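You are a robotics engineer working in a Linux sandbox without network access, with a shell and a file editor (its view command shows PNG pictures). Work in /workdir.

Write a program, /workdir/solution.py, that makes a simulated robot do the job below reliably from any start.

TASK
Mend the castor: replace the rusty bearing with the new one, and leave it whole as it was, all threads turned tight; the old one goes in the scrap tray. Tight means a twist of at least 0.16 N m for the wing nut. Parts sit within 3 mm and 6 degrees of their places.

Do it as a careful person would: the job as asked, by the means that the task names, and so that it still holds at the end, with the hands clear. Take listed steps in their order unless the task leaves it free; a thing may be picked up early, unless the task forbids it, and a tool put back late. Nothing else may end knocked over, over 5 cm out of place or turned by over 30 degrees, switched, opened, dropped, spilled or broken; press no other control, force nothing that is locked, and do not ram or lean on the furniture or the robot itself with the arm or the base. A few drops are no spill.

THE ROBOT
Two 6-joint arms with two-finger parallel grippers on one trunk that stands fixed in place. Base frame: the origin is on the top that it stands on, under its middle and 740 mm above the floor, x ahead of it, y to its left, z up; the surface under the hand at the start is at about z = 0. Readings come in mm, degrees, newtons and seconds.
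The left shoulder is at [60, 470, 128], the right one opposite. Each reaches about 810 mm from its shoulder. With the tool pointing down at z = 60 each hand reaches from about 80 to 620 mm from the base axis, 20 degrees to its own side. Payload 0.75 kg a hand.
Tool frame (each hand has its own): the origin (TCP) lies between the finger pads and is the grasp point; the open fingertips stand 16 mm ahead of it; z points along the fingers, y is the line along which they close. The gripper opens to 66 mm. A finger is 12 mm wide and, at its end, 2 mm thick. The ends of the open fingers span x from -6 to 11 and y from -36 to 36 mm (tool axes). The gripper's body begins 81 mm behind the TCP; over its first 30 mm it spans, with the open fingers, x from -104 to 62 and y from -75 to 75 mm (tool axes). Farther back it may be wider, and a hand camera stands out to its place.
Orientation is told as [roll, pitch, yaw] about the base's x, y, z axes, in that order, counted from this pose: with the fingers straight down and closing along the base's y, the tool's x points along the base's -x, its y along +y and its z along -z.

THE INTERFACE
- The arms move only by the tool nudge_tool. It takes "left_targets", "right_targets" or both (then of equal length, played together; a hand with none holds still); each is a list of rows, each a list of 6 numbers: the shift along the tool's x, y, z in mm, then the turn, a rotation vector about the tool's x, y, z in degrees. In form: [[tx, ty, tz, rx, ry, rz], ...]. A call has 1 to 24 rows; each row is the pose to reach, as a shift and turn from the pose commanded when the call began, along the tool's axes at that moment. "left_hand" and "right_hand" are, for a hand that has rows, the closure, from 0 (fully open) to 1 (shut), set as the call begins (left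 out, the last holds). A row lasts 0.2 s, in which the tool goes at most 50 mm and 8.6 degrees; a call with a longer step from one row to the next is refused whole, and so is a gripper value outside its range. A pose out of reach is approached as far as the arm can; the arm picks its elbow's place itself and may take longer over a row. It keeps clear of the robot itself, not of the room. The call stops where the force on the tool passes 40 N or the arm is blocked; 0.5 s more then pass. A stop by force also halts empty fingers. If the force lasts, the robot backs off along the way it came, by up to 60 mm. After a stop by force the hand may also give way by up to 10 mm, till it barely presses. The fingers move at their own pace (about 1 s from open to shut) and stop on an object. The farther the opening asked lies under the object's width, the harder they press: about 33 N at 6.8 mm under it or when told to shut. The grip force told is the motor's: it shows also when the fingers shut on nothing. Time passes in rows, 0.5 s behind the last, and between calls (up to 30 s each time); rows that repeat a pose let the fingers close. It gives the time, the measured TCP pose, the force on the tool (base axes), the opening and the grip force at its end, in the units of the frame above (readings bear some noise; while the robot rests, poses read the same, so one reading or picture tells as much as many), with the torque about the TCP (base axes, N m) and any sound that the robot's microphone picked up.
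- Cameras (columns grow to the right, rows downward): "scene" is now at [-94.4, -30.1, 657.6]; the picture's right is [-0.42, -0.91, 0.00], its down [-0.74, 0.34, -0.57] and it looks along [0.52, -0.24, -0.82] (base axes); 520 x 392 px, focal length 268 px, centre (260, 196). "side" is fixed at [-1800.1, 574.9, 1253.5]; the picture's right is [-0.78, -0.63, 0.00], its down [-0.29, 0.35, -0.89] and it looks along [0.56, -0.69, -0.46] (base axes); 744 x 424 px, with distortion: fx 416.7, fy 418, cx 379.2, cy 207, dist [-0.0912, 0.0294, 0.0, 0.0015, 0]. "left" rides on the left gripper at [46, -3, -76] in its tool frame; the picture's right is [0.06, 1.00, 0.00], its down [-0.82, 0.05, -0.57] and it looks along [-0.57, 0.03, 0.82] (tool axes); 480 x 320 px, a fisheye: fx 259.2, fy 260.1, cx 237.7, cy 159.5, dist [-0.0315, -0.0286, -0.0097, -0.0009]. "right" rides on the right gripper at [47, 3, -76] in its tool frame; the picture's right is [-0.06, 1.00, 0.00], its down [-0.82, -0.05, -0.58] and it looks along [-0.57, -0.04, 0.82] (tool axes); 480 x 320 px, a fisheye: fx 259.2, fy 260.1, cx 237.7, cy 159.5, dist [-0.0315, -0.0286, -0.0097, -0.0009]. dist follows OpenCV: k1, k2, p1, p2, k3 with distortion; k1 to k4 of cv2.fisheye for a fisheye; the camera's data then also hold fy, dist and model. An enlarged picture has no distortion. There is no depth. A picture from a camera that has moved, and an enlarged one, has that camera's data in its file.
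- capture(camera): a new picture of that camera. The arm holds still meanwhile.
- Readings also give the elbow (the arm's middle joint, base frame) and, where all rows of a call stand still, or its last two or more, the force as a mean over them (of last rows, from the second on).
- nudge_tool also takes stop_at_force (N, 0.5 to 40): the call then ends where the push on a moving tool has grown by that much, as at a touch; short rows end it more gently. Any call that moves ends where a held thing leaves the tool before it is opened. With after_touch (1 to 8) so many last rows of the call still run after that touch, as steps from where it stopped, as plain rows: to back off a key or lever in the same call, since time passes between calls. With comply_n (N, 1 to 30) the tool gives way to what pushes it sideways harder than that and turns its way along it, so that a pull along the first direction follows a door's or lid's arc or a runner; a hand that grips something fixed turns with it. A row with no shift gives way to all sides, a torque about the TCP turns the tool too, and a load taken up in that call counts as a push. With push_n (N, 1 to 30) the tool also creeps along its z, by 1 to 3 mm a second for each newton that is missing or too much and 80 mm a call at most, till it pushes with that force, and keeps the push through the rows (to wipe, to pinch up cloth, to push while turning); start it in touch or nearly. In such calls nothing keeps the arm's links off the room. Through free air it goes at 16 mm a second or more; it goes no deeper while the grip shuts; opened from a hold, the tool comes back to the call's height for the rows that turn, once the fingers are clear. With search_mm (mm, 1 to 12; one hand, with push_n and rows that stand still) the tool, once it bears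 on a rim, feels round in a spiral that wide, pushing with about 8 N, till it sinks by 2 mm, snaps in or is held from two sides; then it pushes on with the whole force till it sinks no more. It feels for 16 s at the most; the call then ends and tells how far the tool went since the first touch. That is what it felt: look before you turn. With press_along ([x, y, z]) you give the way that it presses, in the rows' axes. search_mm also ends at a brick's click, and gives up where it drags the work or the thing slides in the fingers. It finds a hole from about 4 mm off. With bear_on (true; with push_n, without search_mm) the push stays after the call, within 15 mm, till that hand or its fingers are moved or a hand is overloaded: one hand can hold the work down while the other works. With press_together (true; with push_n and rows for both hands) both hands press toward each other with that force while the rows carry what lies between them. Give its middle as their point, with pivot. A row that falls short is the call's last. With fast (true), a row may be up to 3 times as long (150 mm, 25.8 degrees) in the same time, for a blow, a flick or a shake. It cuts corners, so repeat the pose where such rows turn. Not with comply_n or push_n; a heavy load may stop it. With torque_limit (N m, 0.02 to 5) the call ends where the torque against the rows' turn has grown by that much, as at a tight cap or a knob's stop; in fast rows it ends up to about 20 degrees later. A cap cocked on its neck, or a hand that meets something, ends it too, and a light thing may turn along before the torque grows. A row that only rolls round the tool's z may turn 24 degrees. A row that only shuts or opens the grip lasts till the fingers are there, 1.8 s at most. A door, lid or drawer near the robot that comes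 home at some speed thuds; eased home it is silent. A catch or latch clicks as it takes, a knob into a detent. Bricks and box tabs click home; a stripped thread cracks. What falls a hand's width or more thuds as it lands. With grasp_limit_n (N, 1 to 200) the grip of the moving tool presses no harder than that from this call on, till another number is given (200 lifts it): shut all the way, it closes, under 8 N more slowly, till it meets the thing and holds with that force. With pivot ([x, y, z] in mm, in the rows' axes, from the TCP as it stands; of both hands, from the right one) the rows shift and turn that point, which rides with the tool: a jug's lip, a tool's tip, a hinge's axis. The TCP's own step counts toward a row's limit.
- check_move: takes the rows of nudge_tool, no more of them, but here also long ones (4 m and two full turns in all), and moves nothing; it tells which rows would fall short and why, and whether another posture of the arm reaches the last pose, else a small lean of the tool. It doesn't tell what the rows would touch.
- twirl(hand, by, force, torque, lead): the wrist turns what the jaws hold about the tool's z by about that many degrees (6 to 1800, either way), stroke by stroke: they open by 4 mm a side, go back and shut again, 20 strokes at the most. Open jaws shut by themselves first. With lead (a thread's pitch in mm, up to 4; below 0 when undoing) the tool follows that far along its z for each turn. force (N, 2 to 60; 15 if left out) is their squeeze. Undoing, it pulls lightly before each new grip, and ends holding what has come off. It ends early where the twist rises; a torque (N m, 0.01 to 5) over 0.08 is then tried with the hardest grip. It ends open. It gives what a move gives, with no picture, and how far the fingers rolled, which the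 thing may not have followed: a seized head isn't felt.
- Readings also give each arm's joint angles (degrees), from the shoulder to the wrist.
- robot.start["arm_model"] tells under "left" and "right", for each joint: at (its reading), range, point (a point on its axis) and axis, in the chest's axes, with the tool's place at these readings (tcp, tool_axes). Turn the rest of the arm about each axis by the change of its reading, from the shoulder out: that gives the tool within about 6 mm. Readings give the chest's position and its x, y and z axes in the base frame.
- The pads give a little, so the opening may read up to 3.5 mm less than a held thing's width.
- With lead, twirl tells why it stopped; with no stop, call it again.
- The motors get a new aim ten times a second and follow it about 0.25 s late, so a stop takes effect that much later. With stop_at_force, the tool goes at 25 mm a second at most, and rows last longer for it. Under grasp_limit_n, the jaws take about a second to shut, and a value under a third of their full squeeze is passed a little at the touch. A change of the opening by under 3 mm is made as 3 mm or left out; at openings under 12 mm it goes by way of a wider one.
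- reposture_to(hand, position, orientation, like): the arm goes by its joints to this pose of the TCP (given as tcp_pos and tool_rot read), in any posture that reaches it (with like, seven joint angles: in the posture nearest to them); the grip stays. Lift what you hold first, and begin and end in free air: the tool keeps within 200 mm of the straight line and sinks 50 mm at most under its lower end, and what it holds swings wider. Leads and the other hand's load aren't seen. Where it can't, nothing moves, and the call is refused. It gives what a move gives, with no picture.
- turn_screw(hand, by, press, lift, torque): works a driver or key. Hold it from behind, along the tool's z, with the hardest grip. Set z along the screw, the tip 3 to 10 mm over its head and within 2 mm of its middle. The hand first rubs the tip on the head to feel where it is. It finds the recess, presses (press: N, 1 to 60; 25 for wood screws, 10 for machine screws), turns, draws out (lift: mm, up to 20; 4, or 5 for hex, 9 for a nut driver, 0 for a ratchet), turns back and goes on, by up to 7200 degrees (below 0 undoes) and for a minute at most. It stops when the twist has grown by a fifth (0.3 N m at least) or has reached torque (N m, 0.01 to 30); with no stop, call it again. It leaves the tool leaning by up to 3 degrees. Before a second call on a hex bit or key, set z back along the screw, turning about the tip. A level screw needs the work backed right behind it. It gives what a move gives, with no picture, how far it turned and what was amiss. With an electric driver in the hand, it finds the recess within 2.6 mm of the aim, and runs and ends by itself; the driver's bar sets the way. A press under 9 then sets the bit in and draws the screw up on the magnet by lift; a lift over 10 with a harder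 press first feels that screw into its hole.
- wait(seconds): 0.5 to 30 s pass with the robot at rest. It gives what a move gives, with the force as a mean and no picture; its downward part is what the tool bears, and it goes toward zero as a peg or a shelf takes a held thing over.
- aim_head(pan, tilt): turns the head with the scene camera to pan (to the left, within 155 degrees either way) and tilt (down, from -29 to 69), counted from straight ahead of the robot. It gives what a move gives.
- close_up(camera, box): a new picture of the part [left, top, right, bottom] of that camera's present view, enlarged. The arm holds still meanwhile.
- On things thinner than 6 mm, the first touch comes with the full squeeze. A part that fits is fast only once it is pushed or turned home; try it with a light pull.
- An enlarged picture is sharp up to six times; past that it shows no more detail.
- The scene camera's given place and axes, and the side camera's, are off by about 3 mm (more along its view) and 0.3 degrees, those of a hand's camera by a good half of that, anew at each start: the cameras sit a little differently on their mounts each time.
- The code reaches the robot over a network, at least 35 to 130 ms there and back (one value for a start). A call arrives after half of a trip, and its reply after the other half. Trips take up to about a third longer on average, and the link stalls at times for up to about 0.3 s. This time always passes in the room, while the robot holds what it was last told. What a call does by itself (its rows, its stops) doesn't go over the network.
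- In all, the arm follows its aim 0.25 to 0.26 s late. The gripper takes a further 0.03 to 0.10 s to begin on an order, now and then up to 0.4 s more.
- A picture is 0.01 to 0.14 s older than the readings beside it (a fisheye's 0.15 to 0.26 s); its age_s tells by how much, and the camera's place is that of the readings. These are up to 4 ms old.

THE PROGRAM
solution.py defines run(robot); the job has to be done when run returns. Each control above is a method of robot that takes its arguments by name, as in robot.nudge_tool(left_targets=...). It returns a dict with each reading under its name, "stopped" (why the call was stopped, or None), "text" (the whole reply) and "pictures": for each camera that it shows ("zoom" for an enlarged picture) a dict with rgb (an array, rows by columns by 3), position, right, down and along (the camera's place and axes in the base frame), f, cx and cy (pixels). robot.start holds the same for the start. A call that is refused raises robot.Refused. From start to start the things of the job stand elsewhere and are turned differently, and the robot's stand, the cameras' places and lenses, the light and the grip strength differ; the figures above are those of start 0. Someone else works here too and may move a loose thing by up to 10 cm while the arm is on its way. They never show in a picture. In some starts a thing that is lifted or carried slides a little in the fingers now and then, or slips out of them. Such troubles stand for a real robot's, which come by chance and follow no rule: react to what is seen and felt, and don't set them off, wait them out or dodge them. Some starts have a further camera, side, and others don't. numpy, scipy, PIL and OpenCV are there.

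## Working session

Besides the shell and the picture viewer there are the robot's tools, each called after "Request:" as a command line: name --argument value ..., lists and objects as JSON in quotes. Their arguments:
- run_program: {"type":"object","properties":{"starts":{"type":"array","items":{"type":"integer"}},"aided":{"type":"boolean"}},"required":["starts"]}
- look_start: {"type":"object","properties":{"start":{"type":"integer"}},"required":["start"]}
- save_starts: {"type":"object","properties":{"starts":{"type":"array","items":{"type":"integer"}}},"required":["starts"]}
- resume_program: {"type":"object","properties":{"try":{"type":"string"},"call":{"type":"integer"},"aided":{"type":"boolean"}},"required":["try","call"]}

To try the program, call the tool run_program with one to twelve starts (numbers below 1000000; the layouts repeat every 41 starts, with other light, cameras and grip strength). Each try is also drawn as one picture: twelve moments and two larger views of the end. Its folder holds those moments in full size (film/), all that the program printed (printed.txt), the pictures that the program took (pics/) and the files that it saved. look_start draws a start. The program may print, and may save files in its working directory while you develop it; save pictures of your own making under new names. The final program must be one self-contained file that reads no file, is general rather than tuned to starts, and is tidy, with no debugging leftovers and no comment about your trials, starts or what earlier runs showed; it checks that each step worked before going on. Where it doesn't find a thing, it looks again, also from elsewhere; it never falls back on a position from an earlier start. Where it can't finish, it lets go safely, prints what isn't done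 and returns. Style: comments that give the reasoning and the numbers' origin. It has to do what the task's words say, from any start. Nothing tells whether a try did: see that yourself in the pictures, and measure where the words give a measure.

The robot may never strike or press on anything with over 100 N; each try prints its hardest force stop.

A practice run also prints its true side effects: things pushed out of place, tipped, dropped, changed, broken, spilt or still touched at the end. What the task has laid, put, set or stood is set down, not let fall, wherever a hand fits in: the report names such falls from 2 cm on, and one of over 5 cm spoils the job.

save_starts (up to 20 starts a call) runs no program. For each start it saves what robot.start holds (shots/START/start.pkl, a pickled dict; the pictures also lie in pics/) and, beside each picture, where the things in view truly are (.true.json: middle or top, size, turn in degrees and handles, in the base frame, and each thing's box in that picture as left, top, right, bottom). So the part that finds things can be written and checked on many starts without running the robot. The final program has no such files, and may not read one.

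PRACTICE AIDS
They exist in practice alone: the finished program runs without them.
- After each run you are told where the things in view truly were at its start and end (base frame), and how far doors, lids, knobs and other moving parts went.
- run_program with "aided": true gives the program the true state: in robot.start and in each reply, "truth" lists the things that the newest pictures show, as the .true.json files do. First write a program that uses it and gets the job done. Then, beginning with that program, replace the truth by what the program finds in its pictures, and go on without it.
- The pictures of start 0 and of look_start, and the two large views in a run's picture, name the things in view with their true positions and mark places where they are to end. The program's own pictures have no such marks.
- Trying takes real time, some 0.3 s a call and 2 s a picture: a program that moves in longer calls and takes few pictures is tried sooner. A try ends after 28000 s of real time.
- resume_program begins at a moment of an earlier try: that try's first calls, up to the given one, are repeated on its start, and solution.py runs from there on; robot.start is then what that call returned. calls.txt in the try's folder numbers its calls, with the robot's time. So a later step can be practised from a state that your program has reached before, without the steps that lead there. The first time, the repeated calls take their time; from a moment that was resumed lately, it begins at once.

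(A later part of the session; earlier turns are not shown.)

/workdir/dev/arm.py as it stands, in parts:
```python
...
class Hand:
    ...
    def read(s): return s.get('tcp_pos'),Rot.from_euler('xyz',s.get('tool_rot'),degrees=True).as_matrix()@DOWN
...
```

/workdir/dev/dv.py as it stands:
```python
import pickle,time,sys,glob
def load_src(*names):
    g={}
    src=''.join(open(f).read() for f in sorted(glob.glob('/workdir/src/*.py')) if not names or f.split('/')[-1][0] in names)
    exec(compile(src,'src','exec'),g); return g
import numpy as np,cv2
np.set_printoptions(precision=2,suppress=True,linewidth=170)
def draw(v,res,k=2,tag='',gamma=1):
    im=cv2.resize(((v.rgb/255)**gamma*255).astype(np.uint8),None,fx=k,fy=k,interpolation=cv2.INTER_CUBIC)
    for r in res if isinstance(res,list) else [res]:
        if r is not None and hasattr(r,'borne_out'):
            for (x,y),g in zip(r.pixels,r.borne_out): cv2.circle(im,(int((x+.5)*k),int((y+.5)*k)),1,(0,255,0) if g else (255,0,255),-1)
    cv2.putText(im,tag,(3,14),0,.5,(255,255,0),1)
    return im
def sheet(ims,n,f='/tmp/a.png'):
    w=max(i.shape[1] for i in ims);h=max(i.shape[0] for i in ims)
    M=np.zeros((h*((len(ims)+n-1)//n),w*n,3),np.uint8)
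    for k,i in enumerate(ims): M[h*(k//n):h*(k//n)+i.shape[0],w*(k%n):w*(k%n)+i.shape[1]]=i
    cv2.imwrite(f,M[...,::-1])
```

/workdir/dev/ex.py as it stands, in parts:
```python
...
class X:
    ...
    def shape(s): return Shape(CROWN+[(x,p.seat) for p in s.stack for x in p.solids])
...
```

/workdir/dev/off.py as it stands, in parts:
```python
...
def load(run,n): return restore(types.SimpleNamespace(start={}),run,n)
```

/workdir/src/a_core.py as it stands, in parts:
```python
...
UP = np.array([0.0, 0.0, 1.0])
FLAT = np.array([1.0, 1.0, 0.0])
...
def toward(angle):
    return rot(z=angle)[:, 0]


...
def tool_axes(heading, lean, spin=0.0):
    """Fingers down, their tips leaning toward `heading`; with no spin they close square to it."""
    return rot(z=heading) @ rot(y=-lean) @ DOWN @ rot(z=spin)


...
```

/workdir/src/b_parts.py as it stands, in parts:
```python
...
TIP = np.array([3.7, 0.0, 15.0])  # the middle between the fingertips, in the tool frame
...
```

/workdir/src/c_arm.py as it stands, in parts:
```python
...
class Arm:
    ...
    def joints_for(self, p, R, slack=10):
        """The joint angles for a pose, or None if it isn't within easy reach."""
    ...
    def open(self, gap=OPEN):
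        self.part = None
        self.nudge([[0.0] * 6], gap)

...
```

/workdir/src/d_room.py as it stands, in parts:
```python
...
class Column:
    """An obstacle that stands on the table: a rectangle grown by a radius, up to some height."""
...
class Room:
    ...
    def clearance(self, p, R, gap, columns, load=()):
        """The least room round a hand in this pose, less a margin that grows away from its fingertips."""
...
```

```bash
cd /workdir; sed -n 321,600p src/f_job.py; cat dev/full.py; cat dev/off.py; cat dev/ed.py
```

```text
                if attempt > 1 and hanging[2] < below.seat + 32:
                    arm.line(arm.pose()[0] + 10 * UP, speed=40)
                angle = min(10 + 2 * attempt, 16) * LEVEL[attempt % 2]
                arm.nudge([[0, 0, 0, *angle * share] for share in (0.5, 1, 1, 0.5, 0, -0.5, -1, -1, -0.5, 0, 0)],
                          pivot=TIP.tolist())

    def poise(self, place, heading):
        """Bring the held part's foot to a place over the stem, as closely as the camera can tell."""
        arm = self.fitter
        for _ in range(4):
            arm.reach(*arm.pose_for_load(place, heading), 0.6, 4, rest=1)
            seen = self.sight(1.5).load_seen
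            miss = arm.load()[0] - place
            if seen and norm(miss * FLAT) < 0.9 and abs(miss[2]) < 3:
                return
        if not seen or norm(miss * FLAT) > 2:
            raise Mishap(f"the {arm.part.name} can't be lined up")

    def thread_on(self, top, aim, heading):
        """Lead the held part's bore over something whose top is at this height and offset."""
        arm, place = self.fitter, self.room.castor + aim * FLAT
        tight = arm.part is NEW
        for _ in range(2):
            self.poise(place + (top + 6) * UP, heading)
            # If it misses, this is how far the soft arm is bent: some 10 N.
            arm.line(*arm.pose_for_load(place + (top - 10) * UP, heading), speed=20)
            if arm.load()[0][2] > top - 5.5:
                # The bores have hardly a millimetre's play, and catch on the first turn of the thread.
                arm.press(14 if tight else 6, rows=2, search_mm=4)
                arm.relax()
                self.sight()
            at, axes = arm.load()
            entered = at[2] < top - 4.5 or tight and at[2] < top and norm((at - place) * FLAT) < 1.5
            if entered and tilt_of(axes[:, 2]) < 12:
                return
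            self.draw_off()
        raise Mishap(f"the {arm.part.name} doesn't go on")

    def put_on(self):
        arm, room = self.fitter, self.room
        part, heading = arm.part, arm.heading(room.castor)
        self.go_over_stem(*self.gate_pose() if part is NUT else arm.pose_for_load(room.castor + self.GATE * UP, heading))
        self.sight(3.0)
        self.thread_on(STEM_TOP, np.zeros(3), heading)
        if part is NUT:
            arm.press(3, rows=5)
            arm.relax()
            room.wings, self.tight = bearing_of(arm.load()[1][:, 0]), False
            return self.let_go(THREAD_END, part)
        if part is BUMPER:
            self.thread_on(SLEEVE.seat + SLEEVE.height, room.stack[SLEEVE], heading)
        # The grip passes on some 15 N at the most; what sticks harder is pressed home afterwards.
        self.force_along(-UP, 4, lambda: arm.load()[0][2] - part.seat - 2.5, most=16)
        arm.press(3, rows=6)
        arm.relax()
        return self.let_go(max(arm.load()[0][2], part.seat), part)

    def press_home(self, part):
        """Press a part that sticks down to its seat, with a fingertip on its top on each side of the stem."""
        arm, room = self.fitter, self.room
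        heading, top = arm.heading(room.castor), room.stack[part][2] + part.height
        if norm((arm.tip() - room.castor) * FLAT) > 15:
            self.go_over_stem(*self.gate_pose())
            return self.gauge(part, play=3.0)
        lean = self.least_lean(top + 8)
        R, heel = tool_axes(heading, lean), TIP + [min(lean, 4), 0, 0]  # leaning, the tips bear with one corner
        over = room.castor + (top + 8) * UP - R @ heel
        arm.reach(over, R, 2, 2, rest=1)
        self.gauge(part)
        arm.reach(over, R, 1.2, 3)
        arm.open(part.solids[0].outline[:, 0].min() + part.radius)
        # Asked to go on past the seat, this ends with the hardest push, which leaves no gap under the part.
        self.force_along(-UP, 8, lambda: arm.tip()[2] - part.seat - part.height + 8, most=28)
        arm.relax()
        height = max(arm.tip()[2] - part.height, part.seat)
        arm.line(arm.pose()[0] + 12 * UP)
        self.let_go(height, part)
        if not self.seated(part) and room.stack[part][2] + part.height > top - 2:
            # It is jammed rather than tight: off with it, and on again.
            self.grip_on_stem(part)
            self.draw_off()
        return None

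    def let_go(self, height, part):
        arm = self.fitter
        self.room.stack[part] = height * UP
        arm.open()
        if not part.winged:
            arm.line(arm.pose()[0] + min(30, self.GATE - arm.tip()[2]) * UP, rest=2)
        self.gauge(part)

    # ----- The wing nut -----

    def nut_pose(self, spin, rise=0.0):
        room = self.room
        R = tool_axes(self.fitter.heading(room.castor), self.least_lean(), spin)
        return room.castor + (room.stack[NUT][2] + NUT.hold + rise) * UP - R @ NUT.pinch, R

    def spin(self):
        """How far the wrist is rolled, clockwise from above."""
        arm = self.fitter
        return wrap(arm.heading(self.room.castor) - bearing_of(-arm.pose()[1][:, 0]))

    def approach_nut(self):
        """Come down with the open fingers on both sides of the nut, which they clear at any roll."""
        arm = self.fitter
        if norm(arm.pose()[0] - self.nut_pose(0)[0]) > 12:
            self.go_over_stem(*self.gate_pose())
            self.gauge(NUT, play=3.0)
            arm.reach(*self.nut_pose(0), 2, 3, rest=1)
            self.gauge(NUT)

    def grip_nut(self, sense):
        """Grip the hub between the wings, with the wrist wound back for a stroke in that sense."""
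        arm, room = self.fitter, self.room
        spin = -sense * 15 + wrap(arm.heading(room.castor) - room.wings + sense * 15, 180)
        arm.roll(spin - self.spin())
        arm.reach(*self.nut_pose(spin), 1.5, 3, rest=1)
        arm.take(NUT, room.castor + room.stack[NUT], rot(z=room.wings))
        return spin

    def leave_nut(self, sense, spin):
        """Let go of the nut, which was gripped at that roll of the wrist, and see where it has got to."""
        arm, room = self.fitter, self.room
        turned = self.spin() - spin
        arm.open()
        room.wings -= turned
        room.stack[NUT] = room.stack[NUT] - turned / 360 * PITCH * UP
        arm.roll(-sense * 88 - self.spin())
        self.gauge(NUT, spins=sense * np.array([0, 25, 50]))  # the fingers may slip till they bear on the wings

    def stroke(self, sense, **options):
        """Turn the nut by up to half a turn, clockwise for a sense of 1."""
        spin = self.grip_nut(sense)
        stopped = self.turn_nut(sense * 88 - spin, **options)
        self.leave_nut(sense, spin)
        return stopped

    def turn_nut(self, angle, pace=22.5, **options):
        arm, calls = self.fitter, int(abs(angle) / pace / 24) + 1
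        return any(arm.roll(angle / calls, -angle / calls / 360 * PITCH, pace, **options) for _ in range(calls))

    def pull_nut(self):
        """Turn the wings into line with the hand, and try whether a light pull takes the nut off."""
        arm, room = self.fitter, self.room
        spin = self.grip_nut(-1)
        arm.roll(-spin)
        before = arm.tip()[2]
        arm.press(8, rows=4, way=UP)
        if arm.tip()[2] > before + 7:
            del room.stack[NUT]
            return True
        arm.relax()
        self.leave_nut(-1, spin)
        return False

    def unscrew(self):
        self.approach_nut()
        self.tight = False
        for _ in range(22):
            if self.room.stack[NUT][2] > THREAD_END - PITCH / 2 and self.pull_nut():
                return self.draw_off()
            self.stroke(-1)
        raise Mishap("the wing nut doesn't come off")

    def tighten(self):
        """Tight is where the twist stops the wrist twice running, and the nut is seen to have stayed put."""
        room, stopped = self.room, False
        self.approach_nut()
        for _ in range(28):
            before, wings = stopped, room.wings
            # The wrist follows a quarter of a second late: go slowly where the nut may seat.
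            near = room.stack[NUT][2] < NUT.seat + 1.8
            stopped = self.stroke(1, pace=4 if near else 22.5, torque_limit=self.TIGHT)
            if before and stopped and abs(room.wings - wings) < 12:
                if not self.seated(NUT):
                    self.stroke(-1)
                    raise Mishap("the wing nut binds before it is down")
                self.tight = True
                return
        raise Mishap("the wing nut doesn't get tight")

    # ----- The order of things -----

    def holder(self, part):
        return next((arm for arm in self.arms if arm.part is part), None)

    def is_done(self, part, goal):
        room = self.room
        if goal == self.CASTOR:
            return self.seated(part) and (self.tight or part is not NUT)
        return part in room.lying and (goal == self.ASIDE or room.in_tray(room.lying[part][0]))

    def advance(self, part, goal):
        """Take a part one step nearer to its goal, from wherever it is."""
        room, arm = self.room, self.holder(part)
        if part in room.stack and part is NUT:
            self.tighten() if goal == self.CASTOR else self.unscrew()
        elif part in room.stack and goal == self.CASTOR:
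            self.press_home(part)
        elif part in room.stack:
            self.grip_on_stem(part)
            self.draw_off()
        elif part in room.lying:
            end = room.tray[0] if goal == self.SCRAP else room.castor
            self.pick_up(part, sorted(self.arms, key=lambda a: norm(a.chain.shoulder - end)))
        elif not arm:
            self.find_again(part)
        elif goal == self.CASTOR and arm is self.fitter:
            self.put_on()
        elif goal == self.SCRAP and self.way_down(arm, room.tray[0] + room.floor(room.tray[0]) * UP) is not None:
            self.set_down(arm, room.tray[0] + room.floor(room.tray[0]) * UP)
        else:
            other = next(a for a in self.arms if a is not arm)
            self.set_down(arm, self.free_spot(arm, other if goal == self.SCRAP else self.fitter))

    def find_again(self, part):
        """Look where the fitter is, if that is at the stem; then over the table; and then at the stem."""
        if norm((self.fitter.tip() - self.room.castor) * FLAT) > 20:
            self.take_stock()
        if part in self.loose_parts():
            self.go_over_stem(*self.gate_pose())
            self.room.stack[part] = part.seat * UP
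            try:
                self.gauge(part, play=3.0)
            except Mishap:
                self.room.stack.pop(part, None)
                self.go_home(self.fitter)
                raise

    def withdraw(self):
        """After a mishap: open empty hands, and lift them straight out of wherever they are."""
        for arm in self.arms:
            if arm.part in self.room.stack or not arm.part and arm.gap() < OPEN - 3:
                arm.open()
            if self.room.castor is not None and norm((arm.tip() - self.room.castor) * FLAT) < 20:
                if arm.part:
                    self.draw_off()
                else:
                    arm.roll(-self.spin())
                    arm.line(*self.gate_pose())
            elif arm.tip()[2] < self.HOVER - 10:
                arm.line(arm.pose()[0] + (self.HOVER - arm.tip()[2]) * UP)

    def persist(self, done, step, what):
        """Take steps till it is done. Even by way of the other hand, that needs no more than five."""
        trouble, mishaps = None, 0
        for _ in range(40):
            try:
                if trouble:
                    self.withdraw()
                if done():
                    return
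                trouble = None
                step()
            except Mishap as mishap:
                print(f"{what}: {mishap}")
                trouble, mishaps = mishap, mishaps + 1
                if mishaps == 14:
                    break
        raise Impasse(f"{what}: {trouble or 'it gets no further'}")

    def begin(self):
        self.take_stock()
        if self.loose_parts() or not self.room.tray:
            raise Mishap("the new bearing or the scrap tray can't be seen")
        self.meet_castor()

    def mend(self):
        self.persist(lambda: self.room.tray and self.fitter.errors and not self.loose_parts(), self.begin, "Looking round")
        while self.steps:
            part, goal = self.steps[0]
            self.persist(lambda: self.is_done(part, goal), lambda: self.advance(part, goal), f"Putting the {part.name} {goal}")
            del self.steps[0]
        self.withdraw()
        for arm in self.arms:
            self.go_home(arm)


import io
class Pk(pickle.Pickler):
    def persistent_id(s,o): return ('part',o.name) if isinstance(o,Part) else ('robot',) if o is ROBOT[0] else None
class Upk(pickle.Unpickler):
    def persistent_load(s,i): return ROBOT[0] if i[0]=='robot' else [p for p in [OLD,NEW]+KEPT if p.name==i[1]][0]
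ROBOT=[None]; CK={}
def state_of(J):
    A=lambda a:{k:v for k,v in vars(a).items() if k not in('link','chain')}
    d=dict(arms=[A(a) for a in J.arms],room={k:v for k,v in vars(J.room).items() if not k.startswith('to_')},maps=MAPS[-2:],hues=J.link.mat_hues,state={k:v for k,v in J.link.state.items() if k not in('pictures',)},
           job={k:v for k,v in vars(J).items() if k not in('link','room','arms','fitter')},fitter=J.fitter and J.fitter.side,truth=TRUTH)
    b=io.BytesIO(); Pk(b).dump(d); return b.getvalue()
MAPS=[]
_dist=Chart.distances
def _d(s,mask): MAPS.append((s.low,s.cell,np.packbits(mask),mask.shape)); return _dist(s,mask)
Chart.distances=_d
def restore(robot,run,n):
    d=Upk(io.BytesIO(pickle.load(open(glob.glob('/workdir/runs/%s*/ck.pkl'%run)[0],'rb'))[n])).load()
    import types
    st={**d['state'],**robot.start}; st['arm_model']=d['state']['arm_model']; J=Job(types.SimpleNamespace(start={**st,**{k:d['state'][k] for k in('chest position','chest axes')}})); J.link.robot=robot; J.link.mat_hues=d['hues']
    for a,x in zip(J.arms,d['arms']): vars(a).update(x)
    vars(J.room).update(d['room']); vars(J).update(d['job']); J.fitter=d['fitter'] and [a for a in J.arms if a.side==d['fitter']][0]; TRUTH.update(d['truth'])
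    J.room.to_clutter,J.room.to_bulk=[Chart.distances(types.SimpleNamespace(low=l,cell=c),np.unpackbits(m)[:sh[0]*sh[1]].reshape(sh)>0) for l,c,m,sh in d['maps']]
    NCALL[0]=n; return J
_adv=Job.advance
def _a(J,part,goal):
    CK[NCALL[0]]=state_of(J); where='held' if J.holder(part) else 'stem' if part in J.room.stack else 'lying' if part in J.room.lying else 'lost'
    note('== STEP',part.name,where,'->',goal,'t %.0f'%J.link.state['clock'],'cpu %.0f'%time.process_time()); return _adv(J,part,goal)
Job.advance=_a
_mi=Mishap.__init__
def _m(s,*a): _mi(s,*a); note('!! MISHAP',*a,callers(2,4))
Mishap.__init__=_m
def run(robot):
    ROBOT[0]=robot; t0=time.time(); J=None
    for t in robot.start.get('truth',[]): TRUTH[t['name']]=t
    try:
        J=restore(robot,*RESUME) if RESUME else Job(robot)
        main(J)
    except Exception: traceback.print_exc(file=sys.stdout,limit=-4)
    if J: print('left',[(p.name,g) for p,g in J.steps[:1]],'calls',NCALL[0],'pics',len(LOG),'real %.0f'%(time.time()-t0),'cpu %.0f'%time.process_time())
    save(); pickle.dump(CK,open('ck.pkl','wb'))
def main(J): J.mend()
import glob,types,pickle
exec(''.join(open(f).read() for f in sorted(glob.glob('/workdir/src/*.py')))+open('/workdir/dev/hooks.py').read()+open('/workdir/dev/full.py').read())
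def load(run,n): return restore(types.SimpleNamespace(start={}),run,n)
import glob
def rep(old,new,count=1):
    hits=[f for f in sorted(glob.glob('/workdir/src/*.py')) if old in open(f).read()]
    assert len(hits)==1,(hits,old[:80])
    s=open(hits[0]).read(); assert count==0 or s.count(old)==count,(s.count(old),old[:80])
    open(hits[0],'w').write(s.replace(old,new))
def redef(name,new,indent='    '):
    """replace a whole method/function by name"""
    import re
    pat=re.compile(r'^(?:%s@\w+\n)?%sdef %s\(.*?(?=^%s(?:def |@|# -----|class )|^\S|\Z)'%(indent,indent,name,indent),re.S|re.M)
    hits=[(f,m) for f in sorted(glob.glob('/workdir/src/*.py')) for m in pat.finditer(open(f).read())]
    assert len(hits)==1,(name,[h[0] for h in hits])
    f,m=hits[0]; s=open(f).read(); tail=m.group(0)[len(m.group(0).rstrip('\n')):]
    open(f,'w').write(s[:m.start()]+(new.strip('\n')+tail if new else '')+s[m.end():])
```

```bash
cd /workdir; ls runs/052_start10 runs/052_start10/film; cat runs/052_start10/printed.txt | head -30; awk -F'[][]' '$2>=646 && $2<=662' runs/052_start10/notes.txt | cut -c1-220; sed -n 648,662p runs/052_start10/calls.txt | cut -c1-250
```

```text
runs/052_start10:
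calls.txt
ck.pkl
film
film.png
log.pkl
notes.txt
pics
printed.txt
solution.py

runs/052_start10/film:
00_638s.png
01_754s.png
02_838s.png
03_979s.png
04_1090s.png
05_1208s.png
06_1294s.png
07_1455s.png
08_1557s.png
09_1729s.png
10_1906s.png
11_2172s.png
Putting the steel sleeve on the castor: the steel sleeve has been moved
Putting the wing nut on the castor: the wing nut has left the fingers
Putting the wing nut on the castor: the wing nut isn't on the stem
Putting the wing nut on the castor: the wing nut isn't on the stem
Putting the wing nut on the castor: the wing nut isn't on the stem
Putting the wing nut on the castor: the wing nut isn't on the stem
Putting the wing nut on the castor: the wing nut isn't on the stem
Putting the wing nut on the castor: the wing nut isn't on the stem
Putting the wing nut on the castor: the wing nut isn't on the stem
Putting the wing nut on the castor: the wing nut isn't on the stem
Putting the wing nut on the castor: the wing nut isn't on the stem
Putting the wing nut on the castor: the wing nut isn't on the stem
Putting the wing nut on the castor: the wing nut isn't on the stem
Putting the wing nut on the castor: the wing nut isn't on the stem
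Putting the wing nut on the castor: the wing nut isn't on the stem
Traceback (most recent call last):
  File "solution.py", line 1863, in run
    main(J)
    ~~~~^^^
  File "solution.py", line 1867, in main
    def main(J): J.mend()
                 ~~~~~~^^
  File "solution.py", line 1767, in mend
    self.persist(lambda: self.is_done(part, goal), lambda: self.advance(part, goal), f"Putting the {part.name} {goal}")
    ~~~~~~~~~~~~^^^^^^^^^^^^^^^^^^^^^^^^^^^^^^^^^^^^^^^^^^^^^^^^^^^^^^^^^^^^^^^^^^^^^^^^^^^^^^^^^^^^^^^^^^^^^^^^^^^^^^^
  File "solution.py", line 1755, in persist
    raise Impasse(f"{what}: {trouble or 'it gets no further'}")
<run_path>.Impasse: Putting the wing nut on the castor: the wing nut isn't on the stem
left [('wing nut', 'on the castor')] calls 1335 pics 508 real 1647 cpu 304
[646]     l open<let_go 1 tip [354.   70.5 189.7] F [-1.  1. -1.] Tz 0.06 gap 66.00 j7 -0 
[647]     l line<let_go 7 tip [354.6  71.5 216.8] F [-8. 10. -6.] Tz -0.10 gap 66.00 j7 0 
[648]   fit 41 sight<gauge Turned q 0.87 moved [ 0.3  0.1 -0.1 -0.2 -0.1 -0. ] p [355.6  69.8  -0.1] tilt 0.2
[648]   shift l [ 6.3  0.1 -2. ] [ 2.1 -1.9 -0. ]
[648]   fit 41 gauge<let_go thick washer q 0.91 moved [-0.2  0.  -0.5 -0.   0.   0. ] p [354.9  70.2 186.5] tilt 0.0 TRUE [349.0, 70.0, 190.0] 187.00 -93.00 0
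[648]   colour left thick washer True 0.19 0.17 4.43 share 1.00
[648]   fit 41 sight<gauge Turned q 0.88 moved [-0.   0.  -0.1 -0.1 -0.1  0. ] p [355.3  69.9  -0.1] tilt 0.1
[648]   shift l [ 6.4 -0.  -1.9] [ 2.3 -1.8 -0. ]
[648] == STEP wing nut lying -> on the castor t 1007 cpu 12
[649]     l swing<travel 8 tip [299.7 142.2 229.4] F [ 6. -8.  4.] Tz 0.06 gap 66.00 j7 0 
[650]     l swing<travel 13 tip [346.2 211.3  64.9] F [ 0. -1.  4.] Tz 0.01 gap 66.00 j7 -2 
[651]   fit 42 spot_lying<pick_up wing nut q 0.75 moved [-0.4 -0.1  0.  -0.2 -0.8  0.2] p [349.7 210.4   0. ] tilt 0.8 yaw 139 TRUE [346.0, 211.0, 12.0] 0.00 -45.00 0
[651]   colour left wing nut True 0.17 0.14 4.68 share 1.00
[651]   shift l [ 5.8  0.3 -0.6] [ 2.  -0.3 -0. ]
[652]     l line<reach 6 tip [348.2 212.7  31.2] F [ 2. -1.  5.] Tz -0.06 gap 66.00 j7 -1 
[653]   fit 43 pick_up<advance wing nut q 0.69 moved [ 0.7  0.2  0.6 -0.1 -0.3 -0.2] p [350.7 210.8   0.6] tilt 0.3 yaw 138 TRUE [346.0, 211.0, 12.0] 0.00 -45.00 0
[653]   shift l [ 5.3  0.1 -1.2] [ 2.1  0.1 -0. ]
[654]     l trim<reach 3 tip [346.2 214.1  30.5] F [-5.  5. -1.] Tz 0.09 gap 66.00 j7 -1 
[655]     l trim<reach 3 tip [344.9 212.8  31.3] F [-6.  6. -2.] Tz -0.12 gap 66.00 j7 -1 
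[656]     l trim<reach 3 tip [346.9 212.2  32.4] F [-4.  2.  0.] Tz 0.07 gap 66.00 j7 -1 
[657]     l line<reach 4 tip [347.  212.4   6.6] F [ 2. -1.  4.] Tz -0.13 gap 66.00 j7 -1 
[658]     l take<pick_up 1 tip [347.  212.7   5.1] F [ 4. -3.  3.] Tz -0.16 gap 22.10 j7 -1 
[659] STOP stopped in row 6 (left hand): the held thing left the tool; the commanded pose is now the measured one
[659] !! MISHAP the wing nut has left the fingers line<pick_up<advance<persist
[659]     l line<pick_up 6 tip [348.2 213.8  64.4] F [ 5. -5.  2.] Tz 0.03 gap 0.00 j7 0 
[660]     l open<withdraw 1 tip [347.3 214.7  64.6] F [ 1. -1. -0.] Tz 0.01 gap 66.00 j7 0 
[660] == STEP wing nut lost -> on the castor t 1026 cpu 12
[661]     l swing<travel 17 tip [237.4 377.3 304.9] F [-0.  0. -5.] Tz -0.03 gap 66.00 j7 -2 
648 1007.1 s close_up
649 1009.9 s nudge_tool
650 1013.1 s nudge_tool
651 1013.1 s close_up
652 1015.0 s nudge_tool
653 1015.1 s close_up
654 1016.3 s nudge_tool
655 1017.5 s nudge_tool
656 1018.7 s nudge_tool
657 1020.1 s nudge_tool
658 1022.3 s nudge_tool
659 1024.8 s nudge_tool
660 1026.4 s nudge_tool
661 1030.4 s nudge_tool
662 1031.5 s aim_head
```

```bash
cd /workdir; cat > /tmp/f.py <<'E'
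exec(open('/workdir/dev/off.py').read()); J=load('052_start10',660)
arm=J.arms[0]; room=J.room
print(arm.chain.range, arm.chain.hand, arm.chain.length, room.castor, {p.name:v[0] for p,v in room.lying.items()}, room.tray[0])
cols=[Column(np.array([2000,0,0.]),1)]
room.to_bulk=lambda P:np.full(len(P),999.)
for z in (4,10,20,29):
    print('z',z,[(l,round(room.clearance(np.array([300,200,z])-tool_axes(0,l)@TIP,tool_axes(0,l),66,cols))) for l in (-55,-50,-45,-40,45,50,55,60,65,70)])
for d in (250,330,410,490):
    place=arm.chain.shoulder*FLAT+d*toward(-45)+8*UP
    print('dist',d)
    for l in (-45,-25,0,25,50,65):
        s=''
        for h in range(-180,180,15):
            R=tool_axes(-45+h,l); s+='#' if arm.joints_for(place-R@TIP,R) is not None and arm.joints_for(place+60*UP-R@TIP,R) is not None else '.'
        print('  lean %3d'%l,s[:12],s[12:])
E
python /tmp/f.py; cat dev/show.py
```

```text
[[-175.  175.]
 [-104.   70.]
 [   2.  178.]
 [-175.  175.]
 [-105.  126.]
 [-175.  175.]] 199.7436857575228 605.9083991958719 [355.1  70.2   0. ] {'rusty bearing': array([ 310.3, -161.9,    4. ])} [ 316.7 -161.3   -0. ]
z 4 [(-55, -26), (-50, -13), (-45, 1), (-40, 15), (45, 15), (50, 6), (55, -3), (60, -12), (65, -21), (70, -30)]
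z 10 [(-55, -20), (-50, -7), (-45, 7), (-40, 21), (45, 21), (50, 12), (55, 3), (60, -6), (65, -15), (70, -24)]
z 20 [(-55, -10), (-50, 3), (-45, 17), (-40, 31), (45, 31), (50, 22), (55, 13), (60, 4), (65, -5), (70, -14)]
z 29 [(-55, -1), (-50, 12), (-45, 26), (-40, 40), (45, 40), (50, 31), (55, 22), (60, 13), (65, 4), (70, -5)]
dist 250
  lean -45 .########### ############
  lean -25 ...######### ##########..
  lean   0 .....####### ########....
  lean  25 .........### #####.......
  lean  50 ............ ............
  lean  65 ............ ............
dist 330
  lean -45 .########### ############
  lean -25 ...######### ##########..
  lean   0 .....####### ########....
  lean  25 ........#### #####.......
  lean  50 ............ ............
  lean  65 ............ ............
dist 410
  lean -45 .########### ############
  lean -25 ...######### ##########..
  lean   0 .....####### ########....
  lean  25 .......##### ######......
  lean  50 ............ ............
  lean  65 ............ ............
dist 490
  lean -45 .########... ....########
  lean -25 ...######### ##########..
  lean   0 .....####### ########....
  lean  25 .......##### #######.....
  lean  50 ............ #...........
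  lean  65 ............ ............
from dv import *
import re,types
def load(run):
    L=pickle.load(open(glob.glob(f'/workdir/runs/{run}*/log.pkl')[0],'rb'))
    for r in L: r['rgb']=cv2.imdecode(r['rgb'],1)
    return L
if __name__=='__main__':
    L=load(sys.argv[1]); pat=sys.argv[2]; n=int(sys.argv[3]) if len(sys.argv)>3 else 3; k=float(sys.argv[4]) if len(sys.argv)>4 else 1; fits=len(sys.argv)<6
    ims=[]
    for i,r in enumerate(L):
        if re.search(pat,f"{i}#{r['tag']}#{r['camera']}#{r['n']}"):
            F=[types.SimpleNamespace(**f) for f in r['fits'] if f['borne_out'] is not None] if fits else []
            ims.append(draw(types.SimpleNamespace(rgb=r['rgb']),F[-2:],k,f"{i} {r['tag']} c{r['n']} "+' '.join('%.2f'%f.quality for f in F),.75))
    sheet(ims,n)
```

```bash
cd /workdir; python - <<'E'
import json,glob,collections
c=collections.Counter()
for f in glob.glob('shots/*/pics/*scene.true.json'):
    d=json.load(open(f)); T=d if isinstance(d,list) else d.get('things',d)
    for t in T: c[t['name']]+=1
print(c)
E
cd dev; python - <<'E'
from show import *
L=load('052')
for i,r in enumerate(L):
    if 660<=r['n']<=712: print(i,r['n'],r['tag'],r['camera'],r['rgb'].shape[:2],[(f['name'][:4],round(f['quality'],2)) for f in r['fits']][-1:], end=' | ')
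E
```

```text
Counter({'new bearing': 60, 'top race': 60, 'dust cover': 60, 'red bumper': 60, 'thick washer': 60, 'wing nut': 60, 'rusty bearing': 60, 'castor scrap': 60, 'letter o tile': 42, 'figure nine tile': 42, 'figure one tile': 42, 'rupee tile': 42, 'letter y tile': 42, 'tile stand': 40, 'letter i tile': 36, 'steel sleeve': 33, 'scrap tray': 19, 'green pump head': 18, 'pump spring': 18, 'screw collar': 18, 'draining block': 18, 'pump plunger': 17, 'leaflet': 16, 'valve ball': 13, 'letter p tile': 12})
44 663 head_views<take_stock scene (392, 520) [] | 45 664 find_tray<take_stock scene (392, 520) [('Box', np.float64(0.68))] | 46 665 search_view<take_stock scene (392, 520) [('wing', np.float64(0.24))] | 47 667 hand_views<take_stock left (320, 480) [('Box', np.float64(0.74))] | 48 668 search_view<take_stock left (480, 480) [('wing', 0.0)] | 49 669 search_view<take_stock left (480, 480) [('wing', np.float64(0.0))] | 50 670 search_view<take_stock left (480, 480) [('wing', np.float64(0.0))] | 51 671 search_view<take_stock left (480, 480) [('wing', np.float64(0.4))] | 52 673 hand_views<take_stock left (320, 480) [('Box', np.float64(0.71))] | 53 674 search_view<take_stock left (480, 480) [('wing', np.float64(0.15))] | 54 675 search_view<take_stock left (480, 480) [('wing', np.float64(0.3))] | 55 679 calibrate<use right (480, 480) [('Fing', np.float64(0.99))] | 56 681 hand_views<take_stock right (320, 480) [('Box', np.float64(0.76))] | 57 682 search_view<take_stock right (480, 480) [('wing', np.float64(0.0))] | 58 683 search_view<take_stock right (480, 480) [('wing', np.float64(0.2))] | 59 684 search_view<take_stock right (480, 480) [('wing', np.float64(0.21))] | 60 687 hand_views<take_stock left (320, 480) [('Box', np.float64(0.7))] | 61 688 search_view<take_stock left (480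, 480) [('wing', np.float64(0.0))] | 62 689 search_view<take_stock left (480, 480) [('wing', np.float64(0.09))] | 63 690 search_view<take_stock left (480, 480) [('wing', np.float64(0.24))] | 64 691 search_view<take_stock left (480, 480) [('wing', np.float64(0.18))] | 65 694 hand_views<take_stock right (320, 480) [('Box', np.float64(0.66))] | 66 695 search_view<take_stock right (480, 480) [('wing', np.float64(0.0))] | 67 698 hand_views<take_stock left (320, 480) [('Box', np.float64(0.71))] | 68 699 search_view<take_stock left (480, 480) [('wing', np.float64(0.0))] | 69 700 search_view<take_stock left (480, 480) [('wing', np.float64(0.12))] | 70 701 search_view<take_stock left (480, 480) [('wing', np.float64(0.0))] | 71 702 search_view<take_stock left (480, 480) [('wing', 0.0)] | 72 704 hand_views<take_stock left (320, 480) [('Box', np.float64(0.81))] | 73 705 search_view<take_stock left (480, 480) [('wing', np.float64(0.07))] | 74 706 search_view<take_stock left (480, 480) [('wing', np.float64(0.29))] | 75 709 hand_views<take_stock left (320, 480) [('Box', np.float64(0.75))] | 76 710 search_view<take_stock left (480, 480) [('wing', np.float64(0.13))] | 77 711 search_view<take_stock left (480, 480) [('wing', np.float64(0.0))] | 78 712 search_view<take_stock left (480, 480) [('wing', np.float64(0.25))] | 
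```

```bash
cd /workdir/dev; python show.py 052 '^(44|46|47|51|52|56)#' 3 0.9 nofit
```

```text
(no output)
```

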